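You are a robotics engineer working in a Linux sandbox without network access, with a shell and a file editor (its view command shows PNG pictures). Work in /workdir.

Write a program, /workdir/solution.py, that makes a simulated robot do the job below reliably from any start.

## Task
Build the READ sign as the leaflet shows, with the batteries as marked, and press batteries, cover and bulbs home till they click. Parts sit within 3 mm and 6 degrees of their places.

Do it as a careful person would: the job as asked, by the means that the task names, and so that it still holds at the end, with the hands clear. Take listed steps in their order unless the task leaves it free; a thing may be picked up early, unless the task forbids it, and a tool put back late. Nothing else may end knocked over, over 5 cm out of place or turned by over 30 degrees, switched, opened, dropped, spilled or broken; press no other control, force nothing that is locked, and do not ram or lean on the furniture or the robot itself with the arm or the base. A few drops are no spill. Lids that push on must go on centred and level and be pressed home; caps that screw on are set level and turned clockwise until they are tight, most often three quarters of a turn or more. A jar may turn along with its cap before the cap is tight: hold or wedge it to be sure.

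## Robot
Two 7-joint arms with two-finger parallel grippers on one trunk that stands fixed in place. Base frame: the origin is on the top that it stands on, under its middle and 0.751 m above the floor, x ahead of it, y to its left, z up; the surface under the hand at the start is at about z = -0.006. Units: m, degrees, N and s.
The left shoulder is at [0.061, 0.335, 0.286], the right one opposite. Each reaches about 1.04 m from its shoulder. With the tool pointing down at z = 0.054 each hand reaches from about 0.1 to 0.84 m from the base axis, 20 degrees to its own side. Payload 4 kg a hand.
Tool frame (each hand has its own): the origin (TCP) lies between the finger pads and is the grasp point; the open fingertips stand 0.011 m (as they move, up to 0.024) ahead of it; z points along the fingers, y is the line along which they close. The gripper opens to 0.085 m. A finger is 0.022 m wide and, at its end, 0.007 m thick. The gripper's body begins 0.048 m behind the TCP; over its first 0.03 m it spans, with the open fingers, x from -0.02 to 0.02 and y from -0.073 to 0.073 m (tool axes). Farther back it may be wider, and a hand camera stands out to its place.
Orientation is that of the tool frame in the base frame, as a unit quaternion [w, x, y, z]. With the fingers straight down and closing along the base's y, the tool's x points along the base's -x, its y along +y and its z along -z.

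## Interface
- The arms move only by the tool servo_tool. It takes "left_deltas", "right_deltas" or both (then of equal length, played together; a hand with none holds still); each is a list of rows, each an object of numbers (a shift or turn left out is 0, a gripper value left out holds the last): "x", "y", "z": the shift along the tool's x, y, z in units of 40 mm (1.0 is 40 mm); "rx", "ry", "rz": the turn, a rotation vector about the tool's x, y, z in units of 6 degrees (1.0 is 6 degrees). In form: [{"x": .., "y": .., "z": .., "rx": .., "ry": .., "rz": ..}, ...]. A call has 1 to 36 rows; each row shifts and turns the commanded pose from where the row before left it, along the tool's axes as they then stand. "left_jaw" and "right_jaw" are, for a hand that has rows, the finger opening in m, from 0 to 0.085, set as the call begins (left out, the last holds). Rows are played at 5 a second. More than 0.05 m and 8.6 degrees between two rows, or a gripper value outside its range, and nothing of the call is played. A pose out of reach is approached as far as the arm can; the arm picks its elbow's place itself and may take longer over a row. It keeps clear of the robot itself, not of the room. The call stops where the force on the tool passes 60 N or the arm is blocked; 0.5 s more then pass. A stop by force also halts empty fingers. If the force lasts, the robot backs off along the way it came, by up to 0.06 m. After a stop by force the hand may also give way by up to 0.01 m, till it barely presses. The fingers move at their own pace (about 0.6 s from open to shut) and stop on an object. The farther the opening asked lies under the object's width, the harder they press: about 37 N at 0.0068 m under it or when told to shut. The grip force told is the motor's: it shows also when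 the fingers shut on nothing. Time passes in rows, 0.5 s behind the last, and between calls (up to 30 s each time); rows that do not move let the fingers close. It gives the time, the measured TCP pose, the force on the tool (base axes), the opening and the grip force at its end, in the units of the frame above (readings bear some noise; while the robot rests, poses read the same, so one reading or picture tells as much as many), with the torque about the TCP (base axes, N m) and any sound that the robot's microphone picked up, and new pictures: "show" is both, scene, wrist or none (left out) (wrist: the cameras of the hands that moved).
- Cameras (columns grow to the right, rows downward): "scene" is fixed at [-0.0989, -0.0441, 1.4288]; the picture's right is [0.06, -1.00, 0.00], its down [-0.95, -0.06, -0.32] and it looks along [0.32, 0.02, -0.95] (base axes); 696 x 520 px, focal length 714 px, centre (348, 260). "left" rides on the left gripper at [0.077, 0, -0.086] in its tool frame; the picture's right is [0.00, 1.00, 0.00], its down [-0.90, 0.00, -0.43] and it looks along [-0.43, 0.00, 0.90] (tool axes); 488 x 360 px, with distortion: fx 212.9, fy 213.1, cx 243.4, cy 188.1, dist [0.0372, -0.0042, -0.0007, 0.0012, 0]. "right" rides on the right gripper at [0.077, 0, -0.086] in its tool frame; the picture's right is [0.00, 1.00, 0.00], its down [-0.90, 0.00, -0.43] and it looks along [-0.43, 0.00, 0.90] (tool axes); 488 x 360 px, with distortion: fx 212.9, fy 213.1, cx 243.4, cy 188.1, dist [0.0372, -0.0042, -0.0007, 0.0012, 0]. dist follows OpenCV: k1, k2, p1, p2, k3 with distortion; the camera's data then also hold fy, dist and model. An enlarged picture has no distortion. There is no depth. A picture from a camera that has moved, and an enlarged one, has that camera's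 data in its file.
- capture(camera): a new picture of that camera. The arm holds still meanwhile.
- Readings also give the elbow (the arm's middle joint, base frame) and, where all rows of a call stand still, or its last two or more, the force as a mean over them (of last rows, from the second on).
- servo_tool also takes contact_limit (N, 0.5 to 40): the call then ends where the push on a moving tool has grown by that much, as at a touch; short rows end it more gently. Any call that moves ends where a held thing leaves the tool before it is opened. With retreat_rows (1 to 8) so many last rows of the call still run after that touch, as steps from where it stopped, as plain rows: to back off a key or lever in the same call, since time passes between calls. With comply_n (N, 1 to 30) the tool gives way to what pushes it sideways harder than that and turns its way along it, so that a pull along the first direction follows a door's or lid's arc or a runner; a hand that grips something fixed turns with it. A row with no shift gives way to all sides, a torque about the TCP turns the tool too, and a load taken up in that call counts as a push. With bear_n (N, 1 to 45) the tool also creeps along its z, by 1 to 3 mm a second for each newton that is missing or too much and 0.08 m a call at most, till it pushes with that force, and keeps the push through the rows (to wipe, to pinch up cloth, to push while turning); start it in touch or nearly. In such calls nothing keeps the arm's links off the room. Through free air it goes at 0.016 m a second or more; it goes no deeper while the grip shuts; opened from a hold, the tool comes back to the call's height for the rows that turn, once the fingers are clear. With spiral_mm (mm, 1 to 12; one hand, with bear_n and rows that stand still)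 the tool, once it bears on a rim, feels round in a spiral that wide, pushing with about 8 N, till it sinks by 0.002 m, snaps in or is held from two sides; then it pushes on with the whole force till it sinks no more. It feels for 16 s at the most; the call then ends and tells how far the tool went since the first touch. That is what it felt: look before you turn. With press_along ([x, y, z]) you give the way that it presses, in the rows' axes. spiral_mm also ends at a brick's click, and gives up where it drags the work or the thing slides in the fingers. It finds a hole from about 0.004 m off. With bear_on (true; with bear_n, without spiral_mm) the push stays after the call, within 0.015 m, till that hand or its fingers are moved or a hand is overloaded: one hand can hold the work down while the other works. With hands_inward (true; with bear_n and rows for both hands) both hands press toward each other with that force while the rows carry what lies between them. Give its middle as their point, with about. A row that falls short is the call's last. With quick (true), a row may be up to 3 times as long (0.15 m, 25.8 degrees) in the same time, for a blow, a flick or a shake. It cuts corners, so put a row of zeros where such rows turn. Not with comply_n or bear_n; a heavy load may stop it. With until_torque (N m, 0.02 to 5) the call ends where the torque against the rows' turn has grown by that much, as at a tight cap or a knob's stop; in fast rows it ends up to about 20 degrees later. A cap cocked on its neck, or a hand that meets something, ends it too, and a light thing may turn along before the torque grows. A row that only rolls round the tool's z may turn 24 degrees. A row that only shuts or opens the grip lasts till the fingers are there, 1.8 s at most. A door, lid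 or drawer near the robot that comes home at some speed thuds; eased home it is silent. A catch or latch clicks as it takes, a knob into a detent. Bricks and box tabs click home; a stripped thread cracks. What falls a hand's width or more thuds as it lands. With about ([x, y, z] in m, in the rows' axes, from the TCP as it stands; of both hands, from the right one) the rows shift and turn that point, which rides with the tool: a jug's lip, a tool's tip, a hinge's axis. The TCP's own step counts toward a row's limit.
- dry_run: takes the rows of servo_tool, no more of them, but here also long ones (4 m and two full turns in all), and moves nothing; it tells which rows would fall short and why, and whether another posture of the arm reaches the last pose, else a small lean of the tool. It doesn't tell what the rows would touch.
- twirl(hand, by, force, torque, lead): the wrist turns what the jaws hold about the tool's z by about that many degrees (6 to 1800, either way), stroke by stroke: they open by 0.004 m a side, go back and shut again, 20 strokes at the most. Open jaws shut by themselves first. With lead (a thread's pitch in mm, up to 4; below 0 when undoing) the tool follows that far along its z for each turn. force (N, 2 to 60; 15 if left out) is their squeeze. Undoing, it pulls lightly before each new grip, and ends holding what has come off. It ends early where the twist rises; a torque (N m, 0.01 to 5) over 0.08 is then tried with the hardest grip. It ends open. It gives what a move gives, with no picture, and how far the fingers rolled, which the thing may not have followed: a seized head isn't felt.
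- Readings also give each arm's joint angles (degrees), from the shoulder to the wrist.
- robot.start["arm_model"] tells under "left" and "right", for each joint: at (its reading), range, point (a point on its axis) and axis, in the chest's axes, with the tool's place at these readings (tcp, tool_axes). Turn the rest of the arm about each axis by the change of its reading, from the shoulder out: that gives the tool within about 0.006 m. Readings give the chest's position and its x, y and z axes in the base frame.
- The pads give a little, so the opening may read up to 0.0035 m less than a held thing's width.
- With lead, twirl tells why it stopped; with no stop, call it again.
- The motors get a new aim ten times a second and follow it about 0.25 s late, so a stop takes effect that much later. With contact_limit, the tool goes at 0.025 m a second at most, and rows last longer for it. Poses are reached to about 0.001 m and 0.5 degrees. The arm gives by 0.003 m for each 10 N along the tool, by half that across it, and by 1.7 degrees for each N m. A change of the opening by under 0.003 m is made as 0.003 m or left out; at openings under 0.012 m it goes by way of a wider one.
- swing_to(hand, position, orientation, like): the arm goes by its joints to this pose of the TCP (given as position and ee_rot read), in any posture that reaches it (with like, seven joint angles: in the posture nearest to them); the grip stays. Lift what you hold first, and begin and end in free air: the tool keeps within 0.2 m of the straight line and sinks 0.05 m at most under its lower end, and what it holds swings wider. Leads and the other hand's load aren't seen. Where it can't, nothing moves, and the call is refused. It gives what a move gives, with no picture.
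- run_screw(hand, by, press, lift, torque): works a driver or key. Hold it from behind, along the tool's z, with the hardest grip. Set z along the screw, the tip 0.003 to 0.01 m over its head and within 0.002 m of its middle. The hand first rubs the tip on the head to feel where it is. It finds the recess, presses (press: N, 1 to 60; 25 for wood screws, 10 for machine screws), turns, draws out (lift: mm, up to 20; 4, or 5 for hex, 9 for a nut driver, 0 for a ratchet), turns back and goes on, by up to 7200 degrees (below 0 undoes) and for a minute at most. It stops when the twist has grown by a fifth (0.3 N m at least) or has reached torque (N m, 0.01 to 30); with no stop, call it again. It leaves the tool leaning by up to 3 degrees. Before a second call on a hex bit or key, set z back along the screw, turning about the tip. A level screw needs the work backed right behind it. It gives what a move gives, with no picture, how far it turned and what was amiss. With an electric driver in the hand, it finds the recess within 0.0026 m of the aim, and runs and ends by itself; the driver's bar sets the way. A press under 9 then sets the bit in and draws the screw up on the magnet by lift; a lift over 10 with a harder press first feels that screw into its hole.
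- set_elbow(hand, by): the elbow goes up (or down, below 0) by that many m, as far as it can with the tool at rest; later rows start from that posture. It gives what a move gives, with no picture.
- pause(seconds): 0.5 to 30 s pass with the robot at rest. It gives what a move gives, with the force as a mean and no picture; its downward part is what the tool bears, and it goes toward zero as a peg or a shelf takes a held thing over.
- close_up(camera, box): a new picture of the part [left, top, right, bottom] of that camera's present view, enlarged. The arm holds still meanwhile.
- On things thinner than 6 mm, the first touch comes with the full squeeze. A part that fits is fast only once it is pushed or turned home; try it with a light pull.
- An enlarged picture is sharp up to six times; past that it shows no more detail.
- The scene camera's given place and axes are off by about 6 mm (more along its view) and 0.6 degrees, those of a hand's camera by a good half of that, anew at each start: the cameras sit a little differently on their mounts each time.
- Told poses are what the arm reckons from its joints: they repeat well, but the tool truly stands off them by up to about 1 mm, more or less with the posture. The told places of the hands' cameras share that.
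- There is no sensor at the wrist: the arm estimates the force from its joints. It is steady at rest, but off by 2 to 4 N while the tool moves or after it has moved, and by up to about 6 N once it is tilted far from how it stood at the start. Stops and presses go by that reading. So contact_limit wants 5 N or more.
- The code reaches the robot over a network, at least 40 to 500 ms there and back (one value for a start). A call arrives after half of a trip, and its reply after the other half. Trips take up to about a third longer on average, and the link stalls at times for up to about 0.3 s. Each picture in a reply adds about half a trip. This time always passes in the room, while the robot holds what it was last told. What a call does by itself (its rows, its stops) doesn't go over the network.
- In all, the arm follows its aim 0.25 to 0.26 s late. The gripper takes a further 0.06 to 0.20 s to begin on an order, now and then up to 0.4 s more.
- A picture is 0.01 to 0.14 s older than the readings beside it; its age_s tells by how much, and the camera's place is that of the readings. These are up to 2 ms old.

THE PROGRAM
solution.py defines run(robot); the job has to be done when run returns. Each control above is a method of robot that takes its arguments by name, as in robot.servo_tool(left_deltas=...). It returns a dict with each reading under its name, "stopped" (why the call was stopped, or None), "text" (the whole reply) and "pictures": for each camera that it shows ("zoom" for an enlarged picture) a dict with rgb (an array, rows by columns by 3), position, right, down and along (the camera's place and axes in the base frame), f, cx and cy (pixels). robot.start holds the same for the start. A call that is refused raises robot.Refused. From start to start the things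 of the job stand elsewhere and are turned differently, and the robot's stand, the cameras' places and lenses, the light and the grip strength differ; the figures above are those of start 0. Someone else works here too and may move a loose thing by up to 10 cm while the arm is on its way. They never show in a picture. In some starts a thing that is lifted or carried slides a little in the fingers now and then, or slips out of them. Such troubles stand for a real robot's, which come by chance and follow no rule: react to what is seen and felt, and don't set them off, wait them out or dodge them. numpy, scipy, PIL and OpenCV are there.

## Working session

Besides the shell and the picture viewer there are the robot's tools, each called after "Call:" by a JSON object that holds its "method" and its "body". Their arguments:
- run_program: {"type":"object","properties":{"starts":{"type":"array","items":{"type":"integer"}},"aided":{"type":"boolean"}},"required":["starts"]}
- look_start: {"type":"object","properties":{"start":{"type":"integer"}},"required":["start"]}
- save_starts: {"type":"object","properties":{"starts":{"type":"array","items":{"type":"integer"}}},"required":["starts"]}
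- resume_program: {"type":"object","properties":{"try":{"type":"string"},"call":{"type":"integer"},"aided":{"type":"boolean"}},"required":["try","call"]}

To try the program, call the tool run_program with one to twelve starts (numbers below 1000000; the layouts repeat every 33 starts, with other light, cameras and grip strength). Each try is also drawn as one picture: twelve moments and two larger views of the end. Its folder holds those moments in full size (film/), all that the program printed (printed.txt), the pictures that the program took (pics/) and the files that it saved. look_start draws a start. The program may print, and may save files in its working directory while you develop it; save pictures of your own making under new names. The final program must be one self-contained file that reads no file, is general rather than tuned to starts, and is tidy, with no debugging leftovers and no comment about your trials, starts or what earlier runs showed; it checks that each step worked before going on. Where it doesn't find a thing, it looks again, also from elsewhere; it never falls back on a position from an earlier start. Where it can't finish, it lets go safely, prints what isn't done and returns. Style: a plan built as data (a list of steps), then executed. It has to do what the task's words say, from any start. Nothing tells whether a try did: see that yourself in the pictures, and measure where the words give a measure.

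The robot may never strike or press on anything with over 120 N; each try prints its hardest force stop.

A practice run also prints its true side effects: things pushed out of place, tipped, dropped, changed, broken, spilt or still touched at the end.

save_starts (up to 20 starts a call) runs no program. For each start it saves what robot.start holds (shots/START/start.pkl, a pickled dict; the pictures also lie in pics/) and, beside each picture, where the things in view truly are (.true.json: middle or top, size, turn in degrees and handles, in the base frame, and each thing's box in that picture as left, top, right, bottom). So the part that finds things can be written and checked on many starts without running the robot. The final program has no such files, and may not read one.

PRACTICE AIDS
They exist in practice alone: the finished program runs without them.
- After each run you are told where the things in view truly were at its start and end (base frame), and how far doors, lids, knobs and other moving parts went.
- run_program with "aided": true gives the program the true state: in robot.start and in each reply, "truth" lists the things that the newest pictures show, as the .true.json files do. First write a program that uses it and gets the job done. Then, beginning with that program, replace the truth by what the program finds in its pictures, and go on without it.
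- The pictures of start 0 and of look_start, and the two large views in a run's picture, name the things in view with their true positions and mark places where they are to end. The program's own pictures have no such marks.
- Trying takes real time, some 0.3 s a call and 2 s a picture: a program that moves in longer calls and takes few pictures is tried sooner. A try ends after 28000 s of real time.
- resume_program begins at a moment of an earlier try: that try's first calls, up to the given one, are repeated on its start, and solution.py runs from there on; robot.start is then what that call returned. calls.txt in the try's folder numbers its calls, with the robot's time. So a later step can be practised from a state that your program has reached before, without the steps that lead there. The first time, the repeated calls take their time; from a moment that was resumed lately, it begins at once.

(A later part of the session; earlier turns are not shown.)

Call:
{"method": "run_program", "body": {"starts": [40,49], "aided": true}}

```text
start 40: the program ran to its end; ended at 265 s after 135 calls; force stops 0; side effects: none; picture: runs/025_start40/film.png
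truly, at the start (base frame, m): teal letter middle [0.319, -0.282, 0.047], turned -94.0 degrees; yellow letter middle [0.312, -0.381, 0.047], turned -94.0 degrees; purple letter middle [0.214, -0.275, 0.047], turned -94.0 degrees; pink letter middle [0.207, -0.375, 0.047], turned -94.0 degrees; rechargeable battery middle [0.454, 0.139, 0.007], turned -113.0 degrees; rechargeable battery middle [0.427, -0.022, 0.007], turned 86.0 degrees; battery cover middle [0.427, -0.128, 0.01], turned 25.0 degrees; pink bulb middle [0.246, 0.398, 0.009], turned 108.0 degrees; pink bulb middle [0.161, 0.352, 0.002], turned -167.0 degrees; yellow bulb middle [0.389, 0.263, 0.01], turned -105.0 degrees; yellow bulb middle [0.305, 0.196, 0.022], turned -94.0 degrees; teal bulb middle [0.139, 0.312, 0.002], turned 156.0 degrees; teal bulb middle [0.42, 0.341, 0.01], turned -8.0 degrees; purple bulb middle [0.295, 0.382, 0.01], turned 166.0 degrees; purple bulb middle [0.381, 0.229, 0.01], turned 50.0 degrees; blotter pad middle [0.607, -0.315, 0.138], turned -4.0 degrees
truly, at the end (base frame, m): teal letter middle [0.319, -0.282, 0.047], turned -94.0 degrees; yellow letter middle [0.312, -0.381, 0.047], turned -94.0 degrees; purple letter middle [0.214, -0.275, 0.047], turned -94.0 degrees; pink letter middle [0.207, -0.374, 0.047], turned -94.0 degrees; rechargeable battery middle [0.454, 0.139, 0.007], turned -113.0 degrees; rechargeable battery middle [0.427, -0.022, 0.007], turned 86.0 degrees; battery cover middle [0.427, -0.128, 0.01], turned 25.0 degrees; pink bulb middle [0.256, 0.426, 0.002], turned 42.0 degrees; pink bulb middle [0.161, 0.352, 0.002], turned -167.0 degrees; yellow bulb middle [0.389, 0.263, 0.01], turned -105.0 degrees; yellow bulb middle [0.305,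 0.196, 0.022], turned -94.0 degrees; teal bulb middle [0.139, 0.312, 0.002], turned 156.0 degrees; teal bulb middle [0.42, 0.341, 0.01], turned -8.0 degrees; purple bulb middle [0.295, 0.382, 0.01], turned 166.0 degrees; purple bulb middle [0.381, 0.229, 0.01], turned 50.0 degrees; purple t-shirt middle [0.299, 0.53, 0.036], its own corners (two of the hem, then the upper outer ends) [[0.301, 0.436, -0.004], [0.28, 0.542, -0.006], [0.422, 0.441, 0.004], [0.235, 0.466, -0.007]], the middle of its top edge [0.338, 0.638, -0.003], 12% lying open
me)@T)*1e3),'lean %d'%lean_of(tool),'axis-shift %d'%angle_between(T[:3,2]*[1,1,0],s),s[:2]*1e3,(place_of(p.pose)-place_of(T))*1e3,'turn %d'%angle_between(T[:3,2],p.pose[:3,2]))
                                                                                                                                                           ~~~~~~~~^^^^^^^^
  File "solution.py", line 73, in place_of
    return frame[..., :3, 3]
           ~~~~~^^^^^^^^^^^^
TypeError: 'NoneType' object is not subscriptable

real 285 s, cpu 71 s, 0 setbacks

start 49: the program ran to its end; ended at 909 s after 350 calls; force stops 0; side effects: none; picture: runs/025_start49/film.png
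truly, at the start (base frame, m): teal letter middle [0.322, -0.295, 0.05], turned -88.0 degrees; yellow letter middle [0.325, -0.395, 0.05], turned -88.0 degrees; purple letter middle [0.217, -0.298, 0.05], turned -88.0 degrees; pink letter middle [0.22, -0.398, 0.05], turned -88.0 degrees; rechargeable battery middle [0.412, 0.144, 0.01], turned -85.0 degrees; rechargeable battery middle [0.428, -0.084, 0.01], turned -4.0 degrees; battery cover middle [0.367, -0.179, 0.013], turned 84.0 degrees; pink bulb middle [0.135, 0.204, 0.013], turned -153.0 degrees; pink bulb middle [0.324, 0.211, 0.013], turned -35.0 degrees; yellow bulb middle [0.255, 0.376, 0.012], turned 86.0 degrees; yellow bulb middle [0.325, 0.349, 0.013], turned -81.0 degrees; teal bulb middle [0.401, 0.237, 0.013], turned 0.0 degrees; teal bulb middle [0.206, 0.361, 0.013], turned -54.0 degrees; purple bulb middle [0.091, 0.267, 0.006], turned -146.0 degrees; purple bulb middle [0.144, 0.156, 0.013], turned 94.0 degrees; wing nut middle [0.497, -0.005, 0.137], turned -88.0 degrees
truly, at the end (base frame, m): teal letter middle [0.322, -0.295, 0.05], turned -88.0 degrees; yellow letter middle [0.325, -0.395, 0.05], turned -88.0 degrees; purple letter middle [0.217, -0.298, 0.05], turned -88.0 degrees; pink letter middle [0.22, -0.398, 0.05], turned -88.0 degrees; rechargeable battery middle [0.406, 0.158, 0.01], turned -85.0 degrees; rechargeable battery middle [0.432, -0.077, 0.01], turned -4.0 degrees; battery cover middle [0.367, -0.179, 0.013], turned 84.0 degrees; pink bulb middle [0.086, 0.205, 0.006], turned 13.0 degrees; pink bulb middle [0.324, 0.211, 0.013], turned -35.0 degrees; yellow bulb middle [0.33, 0.347, 0.013], turned -85.0 degrees; teal bulb middle [0.408, 0.246, 0.013], turned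 0.0 degrees; teal bulb middle [0.209, 0.365, 0.013], turned 35.0 degrees; purple bulb middle [0.09, 0.272, 0.005], turned -144.0 degrees; purple bulb middle [0.134, 0.151, 0.012], turned -164.0 degrees; wing nut middle [0.499, -0.085, 0.137], turned -88.0 degrees; wing nut middle [0.497, -0.005, 0.137], turned -88.0 degrees
pink bulb [-84 265  12] lean 0 axis-shift 39 [-6.9 16.6] [-51.5   1.2  -7.2] turn 18
yellow bulb [102 403  12] lean 0 axis-shift 144 [18.  0.] [ 4.5 -2.5 -0.3] turn 2
yellow bulb [ 40 421  12] lean 11 axis-shift 106 [12.7 12.7] [10.3 43.3 -6.9] turn 64
teal bulb [-18 415  12] lean 0 axis-shift 80 [ 0. 18.] [ 3.3  5.2 -0.1] turn 11
teal bulb [174 279  12] lean 0 axis-shift 158 [ 6.9 16.6] [6.8 8.9 0.2] turn 2
purple bulb [-74 206  12] lean 0 axis-shift 141 [-18.   0.] [-10.9  -5.9  -0.2] turn 10
purple bulb [-126  317    5] lean 30 axis-shift 1 [  6.9 -16.6] [-1.6  5.1 -0. ] turn 1
battery [187 191   7] lean 12 axis-shift 162 [-6.9 16.6] [-5.4 13.2  0.3] turn 0
battery [196 -36   6] lean 30 axis-shift 71 [ 6.9 16.6] [ 4.   7.6 -0. ] turn 0
real 881 s, cpu 125 s, 0 setbacks
```

```bash
cd /workdir && ls && ls dev src runs | head -100 && wc -l src/*.py && cat dev/mk.sh
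```

```text
dev
pics
runs
shots
solution.py
src
start0
dev:
allt.pkl
c28.py
cal0.py
cal007.pkl
dbg.py
ed.py
exp_lib.py
frames.pkl
hooks.py
lay.py
lg
lib0.py
load.py
mk.sh
mont.py
pm.py
reg.py
s28.py
syn.py
x1.py
x2.py
x3.py
x4.py
x5.py
x6.py

runs:
003_start2
004_start0
005_start0
006_start0
007_start11
007_start2
007_start28
008_start28
009_start28
010_start28
011_start28
012_start28
013_start0
013_start10
013_start12
013_start25
013_start6
013_start8
014_start10
014_start12
014_start6
014_start8
015_start28
015_start3
015_start7
016_start12
016_start25
016_start28
016_start3
016_start7
016_start8
017_start33
017_start39
017_start41
017_start45
017_start47
017_start49
017_start52
017_start57
017_start58
017_start63
018_start34
018_start35
018_start37
018_start38
018_start42
018_start43
018_start44
018_start46
018_start47
018_start48
018_start50
018_start51
019_start46
020_start46
021_start37
021_start47
021_start48
021_start53
021_start54
021_start55
021_start56
021_start59
021_start60
021_start62
021_start64
021_start65
022_start48
023_start48
024_start40
024_start49
025_start40
   203 src/10_geometry.py
   145 src/20_arm.py
   214 src/40_vision.py
    41 src/45_kit.py
   139 src/46_parts.py
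   211 src/47_finding.py
    33 src/48_plan.py
   330 src/50_rig.py
    98 src/60_sign.py
   190 src/70_bench.py
   144 src/75_lookout.py
   266 src/80_planner.py
   254 src/90_builder.py
  2268 total
#!/bin/sh
cd /workdir; if [ "$1" = final ]; then cat src/*.py > solution.py; else cat src/*.py dev/hooks.py "$@" > solution.py; fi; python3 -c "import ast;ast.parse(open('solution.py').read())"; wc -l solution.py
```

```bash
cd /workdir && cat src/10_geometry.py src/20_arm.py src/40_vision.py
```

```text
"""Builds the READ sign: batteries, cover, letters and bulbs, in the leaflet's order.

Lengths are in m, angles in degrees, forces in N. A pose is a 4 x 4 matrix; most
functions also take stacks of poses.
"""
import copy
import itertools
from contextlib import suppress
from dataclasses import dataclass, field, replace

import cv2
import numpy as np
from scipy import ndimage
from scipy.optimize import least_squares
from scipy.sparse.csgraph import dijkstra
from scipy.spatial.transform import Rotation

# ---------------------------------------------------------------- geometry

X, Y, Z = np.eye(3)
ORIGIN = np.zeros(3)
DOWN = np.diag([1.0, -1.0, -1.0])  # fingers down, hand camera toward +x


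def norm(v):
    return np.linalg.norm(v, axis=-1)


def unit(v):
    return v / np.maximum(norm(v), 1e-12)[..., None]


def dot(a, b):
    return np.sum(a * b, axis=-1)


def heading(v):
    return np.degrees(np.arctan2(v[..., 1], v[..., 0]))


def angle_between(a, b):
    return np.degrees(np.arccos(np.clip(dot(unit(a), unit(b)), -1, 1)))


def rotation(vector):
    """Rotation matrices of rotation vectors."""
    vector = np.asarray(vector, float)
    flat = Rotation.from_rotvec(vector.reshape(-1, 3), degrees=True).as_matrix()
    return flat.reshape(vector.shape + (3,))


def rotation_vector(matrix):
    return Rotation.from_matrix(matrix).as_rotvec(degrees=True)


def turn(axis, degrees):
    return rotation(np.asarray(degrees, float)[..., None] * axis)


def shortest_turn(a, b):
    """The least rotation that takes direction a to direction b."""
    return turn(unit(np.cross(a, b)), angle_between(a, b))


def pose(position=ORIGIN, axes=np.eye(3)):
    position = np.asarray(position, float)
    out = np.zeros(np.broadcast_shapes(position.shape[:-1], axes.shape[:-2]) + (4, 4))
    out[..., :3, :3], out[..., :3, 3], out[..., 3, 3] = axes, position, 1
    return out


def place_of(frame):
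    return frame[..., :3, 3]


def axes_of(frame):
    return frame[..., :3, :3]


def inverse(frame):
    back = np.swapaxes(axes_of(frame), -1, -2)
    return pose(-(back @ place_of(frame)[..., None])[..., 0], back)


def apply(frame, points):
    """Points (n, 3) given in a frame, as seen from outside it."""
    return points @ np.swapaxes(axes_of(frame), -1, -2) + place_of(frame)[..., None, :]


def at(frame, point):
    return axes_of(frame) @ np.asarray(point, float) + place_of(frame)


def shifted(frame, by):
    return pose(place_of(frame) + by, axes_of(frame))


def nudged(frame, change):
    """A frame moved by a shift and a rotation vector along its own axes."""
    return frame @ pose(change[:3], rotation(change[3:6]))


def slid(frame, change):
    """A frame moved along its x and y and turned about its z."""
    return frame @ pose([change[0], change[1], 0], turn(Z, change[2]))


def gap(a, b):
    """Distance and angle between two poses."""
    step = inverse(a) @ b
    return norm(place_of(step)), norm(rotation_vector(axes_of(step)))


def combinations(*choices):
    """One column for each list of choices, with a row for each way to combine them."""
    return np.array(list(itertools.product(*choices)), float).T


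def circle(radius, count=32):
    return turn(Z, np.arange(count) * 360 / count) @ (radius * X)


def sphere(radius, count):
    """Points spread evenly over a ball."""
    height = np.linspace(-1, 1, count)[:, None]
    return radius * (height * Z + np.sqrt(1 - height ** 2) * (turn(Z, 137.508 * np.arange(count)) @ X))


@dataclass
class Solid:
    """A box with rounded edges; a flat one is a capsule or a ball."""
    frame: np.ndarray
    half: np.ndarray
    radius: float = 0.0

    @classmethod
    def box(cls, low, high, radius=0.0):
        low, high = np.array(low, float), np.array(high, float)
        return cls(pose((low + high) / 2), (high - low) / 2 - radius, radius)

    @classmethod
    def rod(cls, a, b, radius):
        a, b = np.array(a, float), np.array(b, float)
        return cls(pose((a + b) / 2, shortest_turn(Z, b - a)), Z * norm(b - a) / 2, radius)

    def within(self, frame):
        return replace(self, frame=frame @ self.frame)

    def grown(self, by):
        return replace(self, radius=self.radius + by)

    def beyond_faces(self, local):
        return np.abs(local) - self.half

    def distance(self, points):
        out = self.beyond_faces((points - place_of(self.frame)) @ axes_of(self.frame))
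        return norm(np.maximum(out, 0)) + np.minimum(out.max(-1), 0) - self.radius


class Cylinder(Solid):
    """The cylinder along z that fills the box."""

    def beyond_faces(self, local):
        return np.stack([norm(local[..., :2]), np.abs(local[..., 2])], -1) - self.half[1:]


def balls_in(low, high, radius):
    """Rows of (x, y, z, radius) that fill a box."""
    spans = []
    for a, b in zip(np.minimum(low, high) + radius, np.maximum(low, high) - radius):
        count = int(np.ceil((b - a) / (1.7 * radius) - 1e-6)) + 1
        spans.append(np.linspace(a, b, count) if count > 1 else [(a + b) / 2])
    return combinations(*spans, [radius]).T


def moved_balls(frame, balls):
    centres = apply(frame, balls[:, :3])
    return np.concatenate([centres, np.broadcast_to(balls[:, 3:], centres.shape[:-1] + (1,))], -1)


def clearances(balls, solids, cap=0.06):
    """How far each ball is from the nearest solid, up to cap."""
    flat = balls.reshape(-1, 4)
    room = np.full(len(flat), cap)
    columns = np.ascontiguousarray(flat.T)
    low = (columns[:3] - columns[3]).min(1, initial=np.inf)
    high = (columns[:3] + columns[3]).max(1, initial=-np.inf)
    for solid in solids:
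        reach = np.abs(axes_of(solid.frame)) @ solid.half + solid.radius + cap
        if np.any((place_of(solid.frame) - reach > high) | (place_of(solid.frame) + reach < low)):
            continue
        near = np.ones(len(flat), bool)
        for column, middle, span in zip(columns, place_of(solid.frame), reach):
            near &= np.abs(column - middle) < span + columns[3]
        close = flat[near]
        room[near] = np.minimum(room[near], solid.distance(close[:, :3]) - close[:, 3])
    return room.reshape(balls.shape[:-1])


def clearance(balls, solids, cap=0.06):
    return clearances(balls, solids, cap).min(-1)


# ---------------------------------------------------------------- the robot's build

HANDS = ("left", "right")
OTHER = {"left": "right", "right": "left"}
WIDEST_JAW = 0.085
CAMERA_MAST = [Solid.rod([0, 0, 0.1], [-0.24, 0, 1.0], 0.025),
               Solid.box([-0.12, -0.03, 0.06], [0.085, 0.03, 0.125]),
               Solid.box([-0.065, -0.065, -0.05], [0.065, 0.065, 0.08], 0.03)]
BEHIND_MAST = Solid.box([-1, -0.02, -0.3], [0, 0.02, 1]).within(pose([0, 0, 0.1], turn(Y, -15)))


def fingertip(jaw):
    """How far the fingertips stand ahead of the TCP at this opening."""
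    return np.sqrt(0.0571 ** 2 - (jaw / 2 - 0.0052) ** 2) - 0.0324


def finger_balls(jaw):
    """The two pads and their backs, in the tool frame."""
    inner, tip = jaw / 2, fingertip(jaw)
    one = np.vstack([
        balls_in([-0.0113, inner, tip - 0.003], [0.0113, inner + 0.0075, tip + 0.0003], 0.0019),
        balls_in([-0.011, inner, tip - 0.037], [0.011, inner + 0.0075, tip - 0.002], 0.00375),
        balls_in([-0.0075, inner + 0.005, tip - 0.04], [0.0075, inner + 0.0142, tip - 0.004], 0.0046)])
    return np.vstack([one, one * [1, -1, 1, 1]])


def gripper_balls(jaw):
    """Knuckles, palm, cameras and wrist, in the tool frame."""
    inner, tip = jaw / 2, fingertip(jaw)
    link = np.linspace([0.006, inner + 0.025, tip - 0.05, 0.009],
                       [0.006, min(0.061, 0.052 + inner / 2), -0.062 - 0.55 * inner, 0.01], 5)
    one = np.vstack([
        balls_in([-0.02, inner, tip - 0.051], [0.02, inner + 0.016, tip - 0.036], 0.008),
        balls_in([-0.02, 0.6 * inner, tip - 0.07], [0.02, 0.6 * inner + 0.02, tip - 0.05], 0.01),
        link, link * [-1, 1, 1, 1]])
    return np.vstack([
        one, one * [1, -1, 1, 1],
        balls_in([-0.021, -0.044, -0.11], [0.021, 0.044, -0.048], 0.021),
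        balls_in([-0.058, -0.02, -0.121], [-0.03, 0.02, -0.079], 0.012),
        balls_in([0.03, -0.048, -0.172], [0.083, 0.048, -0.138], 0.017),
        balls_in([-0.042, -0.042, -0.3], [0.042, 0.042, -0.085], 0.042),
        [[0.081, 0, -0.099, 0.021], [0.052, 0, -0.115, 0.012]]])


def hand_balls(jaw):
    return np.vstack([finger_balls(jaw), gripper_balls(jaw)])


def gripper_solids(jaw):
    """What of a hand can hide things from its own camera, in the tool frame."""
    inner, tip = jaw / 2, fingertip(jaw)
    one = [Solid.box([-0.011, inner, tip - 0.038], [0.011, inner + 0.0075, tip]),
           Solid.box([-0.0075, inner, tip - 0.04], [0.0075, inner + 0.014, tip - 0.004]),
           Solid.box([-0.02, inner, tip - 0.1], [0.02, inner + 0.034, tip - 0.037], 0.006),
           Solid.rod([0, inner + 0.025, tip - 0.052], [0, 0.057, -0.062 - 0.55 * inner], 0.014)]
    palm = Solid.box([-0.02, -0.043, -0.1], [0.02, 0.043, -0.048], 0.008)
    return [palm] + one + [solid.within(pose(axes=turn(Z, 180))) for solid in one]


class Arm:
    """Kinematics of one arm, in the base frame."""

    def __init__(self, model, chest):
        self.known = np.array(model["at"])
        self.limits = np.array(model["range"]).T
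        self.points = apply(chest, np.array(model["point"]))
        self.axes = unit(np.array(model["axis"]) @ axes_of(chest).T)
        self.tool = chest @ pose(model["tcp"], rotation(rotation_vector(np.array(model["tool_axes"]).T)))
        points, axes, tool = self.forward(np.zeros(7))
        self.shoulder = np.r_[points[0, :2], points[1, 2]]
        self.lengths = np.diff([points[1, 2], points[3, 2], points[5, 2], tool[2, 3]])
        self.signs = np.sign(axes.sum(-1))
        self.upright_axes = axes_of(tool)

    def forward(self, joints):
        """Each joint's place and axis, and the tool's pose."""
        chain, points, axes = pose(np.zeros(joints.shape[:-1] + (3,))), [], []
        for i, (point, axis) in enumerate(zip(self.points, self.axes)):
            points.append(at(chain, point))
            axes.append(axes_of(chain) @ axis)
            swing = turn(axis, joints[..., i] - self.known[i])
            chain = chain @ pose(point - swing @ point, swing)
        return np.stack(points, -2), np.stack(axes, -2), chain @ self.tool

    def follow(self, joints, target, steps=4):
        """The joint angles near the given ones that reach the target, and whether they do."""
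        for step in range(steps + 1):
            points, axes, tool = self.forward(joints)
            twist = np.cross(axes_of(tool), axes_of(target), axis=-2).sum(-1) / 2
            miss = np.concatenate([place_of(target) - place_of(tool), 0.3 * twist], -1)
            if step < steps:
                slope = np.concatenate([np.cross(axes, place_of(tool)[..., None, :] - points), 0.3 * axes], -1)
                damped = np.swapaxes(slope, -1, -2) @ slope + 1e-4 * np.eye(6)
                joints = joints + np.degrees(slope @ np.linalg.solve(damped, miss[..., None]))[..., 0]
        return joints, norm(miss) < 0.001

    def postures(self, targets, swivels):
        """Joint angles (target, swivel, 7) with the elbow swung so far from its highest place."""
        upper, fore, hand = self.lengths
        targets = targets[:, None]
        reach = place_of(targets) - hand * targets[..., :3, 2] - self.shoulder
        span, out = np.clip(norm(reach), 0.15, upper + fore - 0.002), unit(reach)
        hinge = (turn(out, swivels) @ unit(np.cross(Z, out))[..., None])[..., 0]
        lift = np.degrees(np.arccos((upper ** 2 + span ** 2 - fore ** 2) / (2 * upper * span)))
        bend = np.degrees(np.arccos((span ** 2 - upper ** 2 - fore ** 2) / (2 * upper * fore)))
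        along = (turn(hinge, -lift) @ out[..., None])[..., 0]
        shoulder = np.stack([np.cross(hinge, along), hinge, along], -1)
        wrist = np.swapaxes(shoulder @ turn(Y, bend), -1, -2) @ axes_of(targets) @ self.upright_axes.T
        joints = np.stack([*self.ball_joint(shoulder), bend + 0 * swivels, *self.ball_joint(wrist)], -1)
        twisted = np.abs(joints[..., 2]) > 90
        joints[twisted, :3] = (joints[twisted, :3] * [1, -1, 1] + [0, 180, 0]) % 360 - 180
        return self.follow(joints * self.signs, targets, 2)

    @staticmethod
    def ball_joint(axes):
        return heading(axes[..., 2]), angle_between(axes[..., 2], Z), heading(axes[..., 2, :] * [-1, 1, 1])

    def slack(self, joints):
        """How far each joint is from its nearer limit."""
        return np.minimum(joints - self.limits[0], self.limits[1] - joints)

    def link_balls(self, points):
        """The elbow and the forearm."""
        shares = np.linspace(0, 1, 7)[:, None]
        centres = points[..., 3:4, :] * (1 - shares) + points[..., 5:6, :] * shares
        return np.concatenate([centres, np.full(centres.shape[:-1] + (1,), 0.056)], -1)

    def foot(self):
        x, y, z = self.shoulder
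        return [Solid.rod([x, y, 0], [x, y, 0.15], 0.049), Solid.rod([x, y, 0.22], [x, y, z], 0.068),
                Solid.box([x - 0.055, y - 0.055, -0.02], [x + 0.055, y + 0.055, 0])]

    def berth(self):
        """The space round the foot that the robot keeps its hands out of."""
        x, y, z = self.shoulder
        return [Solid.rod([x, y, 0.035], [x, y, 0.15], 0.057), Solid.rod([x, y, 0.22], [x, y, z], 0.074)]

    def solids(self, joints):
        """The arm up to its gripper."""
        points, _, tool = self.forward(joints)
        return [Solid.rod(points[1], points[3], 0.062), Solid.rod(points[3], points[5], 0.056),
                Solid.rod(points[5], at(tool, -0.12 * Z), 0.045),
                Solid.box([-0.06, -0.05, -0.175], [0.1, 0.05, -0.075], 0.02).within(tool)]


# ---------------------------------------------------------------- pictures

# Hue, hue tolerance and least saturation of the kit's colours under white light.
COLOURS = {"pink": (338, 17, 0.22), "yellow": (51, 9.5, 0.46), "teal": (180, 18, 0.33),
           "purple": (276, 19, 0.25), "green": (132, 24, 0.3), "red": (5, 13, 0.55), "wood": (33, 11, 0.2)}


def ramp(value, low, high):
    return np.clip((value - low) / (high - low), 0, 1)


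def hue_saturation_value(rgb):
    return np.moveaxis(cv2.cvtColor(np.float32(rgb), cv2.COLOR_RGB2HSV), -1, 0)


def likeness(rgb, colour):
    """How much each pixel has this colour, from 0 to 1; for "dark" a measure without scale."""
    if colour == "dark":
        return -np.log(rgb[..., 2] + 0.04)
    hue, saturation, value = hue_saturation_value(rgb)
    middle, tolerance, least = COLOURS[colour]
    off = np.abs((hue - middle + 180) % 360 - 180)
    return (ramp(off, 1.25 * tolerance, 0.75 * tolerance) * ramp(saturation, least - 0.06, least + 0.06)
            * ramp(value, 0.03, 0.08))


@dataclass
class Crease:
    """A sharp edge that shows within an outline while the camera sees all of these faces."""
    start: np.ndarray
    end: np.ndarray
    faces: tuple


@dataclass
class Piece:
    """A convex piece of a thing, in one colour (None for bare metal or wood)."""
    points: np.ndarray
    colour: str
    back_only: bool = False
    creases: list = field(default_factory=list)

    @classmethod
    def box(cls, low, high, colour):
        return cls(combinations(*zip(low, high)).T, colour)

    @classmethod
    def turned(cls, profile, colour):
        """A round piece, from pairs of radius and z in mm."""
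        return cls(np.vstack([circle(radius) + z * Z for radius, z in profile]) / 1000, colour)


def far_to_near(pieces, seen_at):
    """The pieces that show, in the order of painting. They are listed from +z to -z."""
    if dot(place_of(seen_at), seen_at[:3, 2]) > 0:
        return pieces
    return [piece for piece in pieces[::-1] if not piece.back_only]


def paint(canvas, pixels, value):
    cv2.fillConvexPoly(canvas, cv2.convexHull(np.int32(16 * pixels.clip(-2e3, 2e3))), value, shift=4)


def in_sight(eyes, points, solids, margin=0.001):
    """Whether the lines from the points to the eyes pass all solids."""
    shares = np.linspace(0.08, 0.95, 36)[:, None] ** 2
    line = points[..., None, :] + (eyes - points)[..., None, :] * shares
    balls = np.concatenate([line, np.zeros(line.shape[:-1] + (1,))], -1)
    return clearance(balls, solids, abs(margin) + 0.001) > margin


@dataclass(eq=False)
class View:
    """A picture without distortion, from a hand's camera."""
    hand: str
    rgb: np.ndarray
    focus: float
    centre: np.ndarray
    camera: np.ndarray
    screens: list
    masks: dict = field(default_factory=dict)

    def pixels(self, points):
        """Columns and rows of points in the camera's frame."""
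        return self.focus * points[..., :2] / np.maximum(points[..., 2:], 1e-3) + self.centre

    def project(self, points):
        return self.pixels((points - place_of(self.camera)) @ axes_of(self.camera))

    def shows(self, pixels, border=0):
        return np.all((pixels > border) & (pixels < np.array(self.rgb.shape[1::-1]) - 1 - border), -1)

    def colours_at(self, pixels):
        return cv2.remap(self.rgb, np.float32(pixels), None, cv2.INTER_CUBIC,
                         borderMode=cv2.BORDER_REPLICATE).clip(0)

    def rays(self, pixels):
        flat = (pixels - self.centre) / self.focus
        return unit(np.concatenate([flat, np.ones(flat.shape[:-1] + (1,))], -1) @ axes_of(self.camera).T)

    def kernel(self, length):
        """A square of pixels that is about this long on the bench."""
        return np.ones([int(length * self.focus / max(self.camera[2, 3], 0.12)) | 1] * 2, np.uint8)

    def mask(self, colour):
        """How much each pixel has this colour, from 0 to 1."""
        if colour not in self.masks:
            rgb = cv2.GaussianBlur(self.rgb, (0, 0), 0.7)
            if colour == "dark":
                _, saturation, value = hue_saturation_value(rgb)
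                around = cv2.morphologyEx(value.copy(), cv2.MORPH_CLOSE, self.kernel(0.07))
                self.masks[colour] = (ramp(value / around.clip(0.15, 0.55), 0.88, 0.6)
                                      * ramp(saturation * value, 0.12, 0.08))
            else:
                self.masks[colour] = cv2.morphologyEx(likeness(rgb, colour), cv2.MORPH_CLOSE, self.kernel(0.005))
        return self.masks[colour]

    def outline(self, pieces, seen_at):
        """Points round the pieces (in their own frame), outward directions in the picture, colours."""
        hulls, rims = [], []
        for piece in far_to_near(pieces, seen_at):
            flat = self.pixels(apply(seen_at, piece.points))
            order = cv2.convexHull(np.float32(flat), returnPoints=False)[:, 0]
            loop = np.r_[order, order[0]]
            sides = np.diff(flat[loop], axis=0)
            outward = unit(sides[:, ::-1] * [1, -1])
            hulls.append((outward, dot(outward, flat[order])))
            walked = np.r_[0, np.cumsum(norm(sides))]
            count = int(np.clip(walked[-1] / 5, 12, 90))
            stations = (np.arange(count) + 0.5) * walked[-1] / count
            side = np.clip(np.searchsorted(walked, stations) - 1, 0, len(sides) - 1)
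            share = ((stations - walked[side]) / np.maximum(norm(sides[side]), 1e-9))[:, None]
            points = piece.points[loop[side]] * (1 - share) + piece.points[loop[side + 1]] * share
            rims.append((points, outward[side], piece.colour))
        for i, (points, outward, colour) in enumerate(rims):
            flat = self.pixels(apply(seen_at, points))
            free = self.shows(flat, 4)
            for normals, offsets in hulls[:i]:
                free &= ((flat + 2 * outward) @ normals.T - offsets).max(1) > 1
            for normals, offsets in hulls[i + 1:]:
                free &= (flat @ normals.T - offsets).max(1) > 1
            if free.any():
                yield points[free], outward[free], colour
        eye = place_of(inverse(seen_at))
        for crease in (crease for piece in pieces for crease in piece.creases):
            if all(angle_between(eye - crease.start, face) < 82 for face in crease.faces):
                run = np.diff(self.pixels(apply(seen_at, np.array([crease.start, crease.end]))), axis=0)
                points = np.linspace(crease.start, crease.end, int(np.clip(norm(run[0]) / 8, 4, 36)))[1:-1]
                points = points[self.shows(self.pixels(apply(seen_at, points)), 4)]
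                yield points, unit(run[:, ::-1] * [1, -1]).repeat(len(points), 0), None

    def edges(self, pieces, seen_at, reach, screens):
        """Model points, edge pixels found within reach of them, directions; and the share found."""
        found, wanted = [np.zeros((0, 7))], 0
        for points, outward, colour in self.outline(pieces, seen_at):
            clear = in_sight(place_of(self.camera), apply(self.camera @ seen_at, points), screens)
            if not clear.any():
                continue
            points, outward = points[clear], outward[clear]
            local = apply(seen_at, points)
            span = max(2.0, reach * self.focus / local[:, 2].mean())
            steps = np.arange(-span - 3, span + 3.01, 0.5)
            middle = self.pixels(local)
            line = middle[:, None] + steps[:, None] * outward[:, None]
            strip = np.mean([self.colours_at(line + aside * outward[:, None, ::-1] * [1, -1])
                             for aside in (-1.5, 0, 1.5)], 0)
            slope = 2 * norm(ndimage.gaussian_filter1d(strip, 1.6, axis=1, order=1))
            drop = np.ones_like(slope)
            if colour:
                inside = ndimage.uniform_filter1d(likeness(strip, colour), 3, axis=1)
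                drop = np.roll(inside, 5, 1) - np.roll(inside, -5, 1)
            peak = (slope >= np.roll(slope, 1, 1)) & (slope > np.roll(slope, -1, 1)) & (np.abs(steps) <= span)
            merit = peak * (drop > 0.15) * (slope > 0.012) * drop * np.sqrt(slope) * np.exp(-(steps / span) ** 2)
            best, rows = merit.argmax(1), np.arange(len(points))
            before, top, after = (slope[rows, best + k] for k in (-1, 0, 1))
            offset = steps[best] + 0.25 * (after - before) / np.maximum(2 * top - before - after, 1e-9)
            found.append(np.hstack([points, middle + offset[:, None] * outward, outward])[merit.max(1) > 0])
            wanted += len(points)
        return np.vstack(found), wanted

    def misses(self, edges, seen_at):
        """By how many pixels the model's points miss their edges."""
        return dot(self.pixels(apply(seen_at, edges[:, :3])) - edges[:, 3:5], edges[:, 5:])


def fit_outlines(sightings, seen_at, spread, reaches):
    """Adjust unknowns, each expected within its spread of 0, till outlines lie on edges.

    sightings lists (view, pieces, screens); seen_at(unknowns) gives, for each, the pieces'
    pose in that camera's frame. Returns the unknowns and, for each outline, the numbers of
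    its points that lie on an edge and that should.
    """
    count = len(spread)
    scaled = np.zeros(count + len(sightings))  # the last ones: how much blur has fattened each outline
    for reach in reaches:
        matches = [view.edges(pieces, frame, reach, screens)
                   for (view, pieces, screens), frame in zip(sightings, seen_at(scaled[:count] * spread))]

        def misses(guess):
            return [view.misses(edges, frame) + 0.3 * fat for (view, _, _), (edges, _), frame, fat
                    in zip(sightings, matches, seen_at(guess[:count] * spread), guess[count:])]

        softness = max(0.6, 500 * reach)

        def cost(guess):
            miss = np.concatenate(misses(guess)) / softness
            return np.r_[np.sign(miss) * np.sqrt(np.log1p(miss ** 2)), guess]

        scaled = least_squares(cost, scaled, max_nfev=15, ftol=1e-4).x
    hits = [np.sum(np.abs(miss) < max(1.0, 0.0004 * view.focus / frame[2, 3]))
            for miss, (view, _, _), frame in zip(misses(scaled), sightings, seen_at(scaled[:count] * spread))]
    return scaled[:count] * spread, np.array(hits), np.array([wanted for _, wanted in matches])
```

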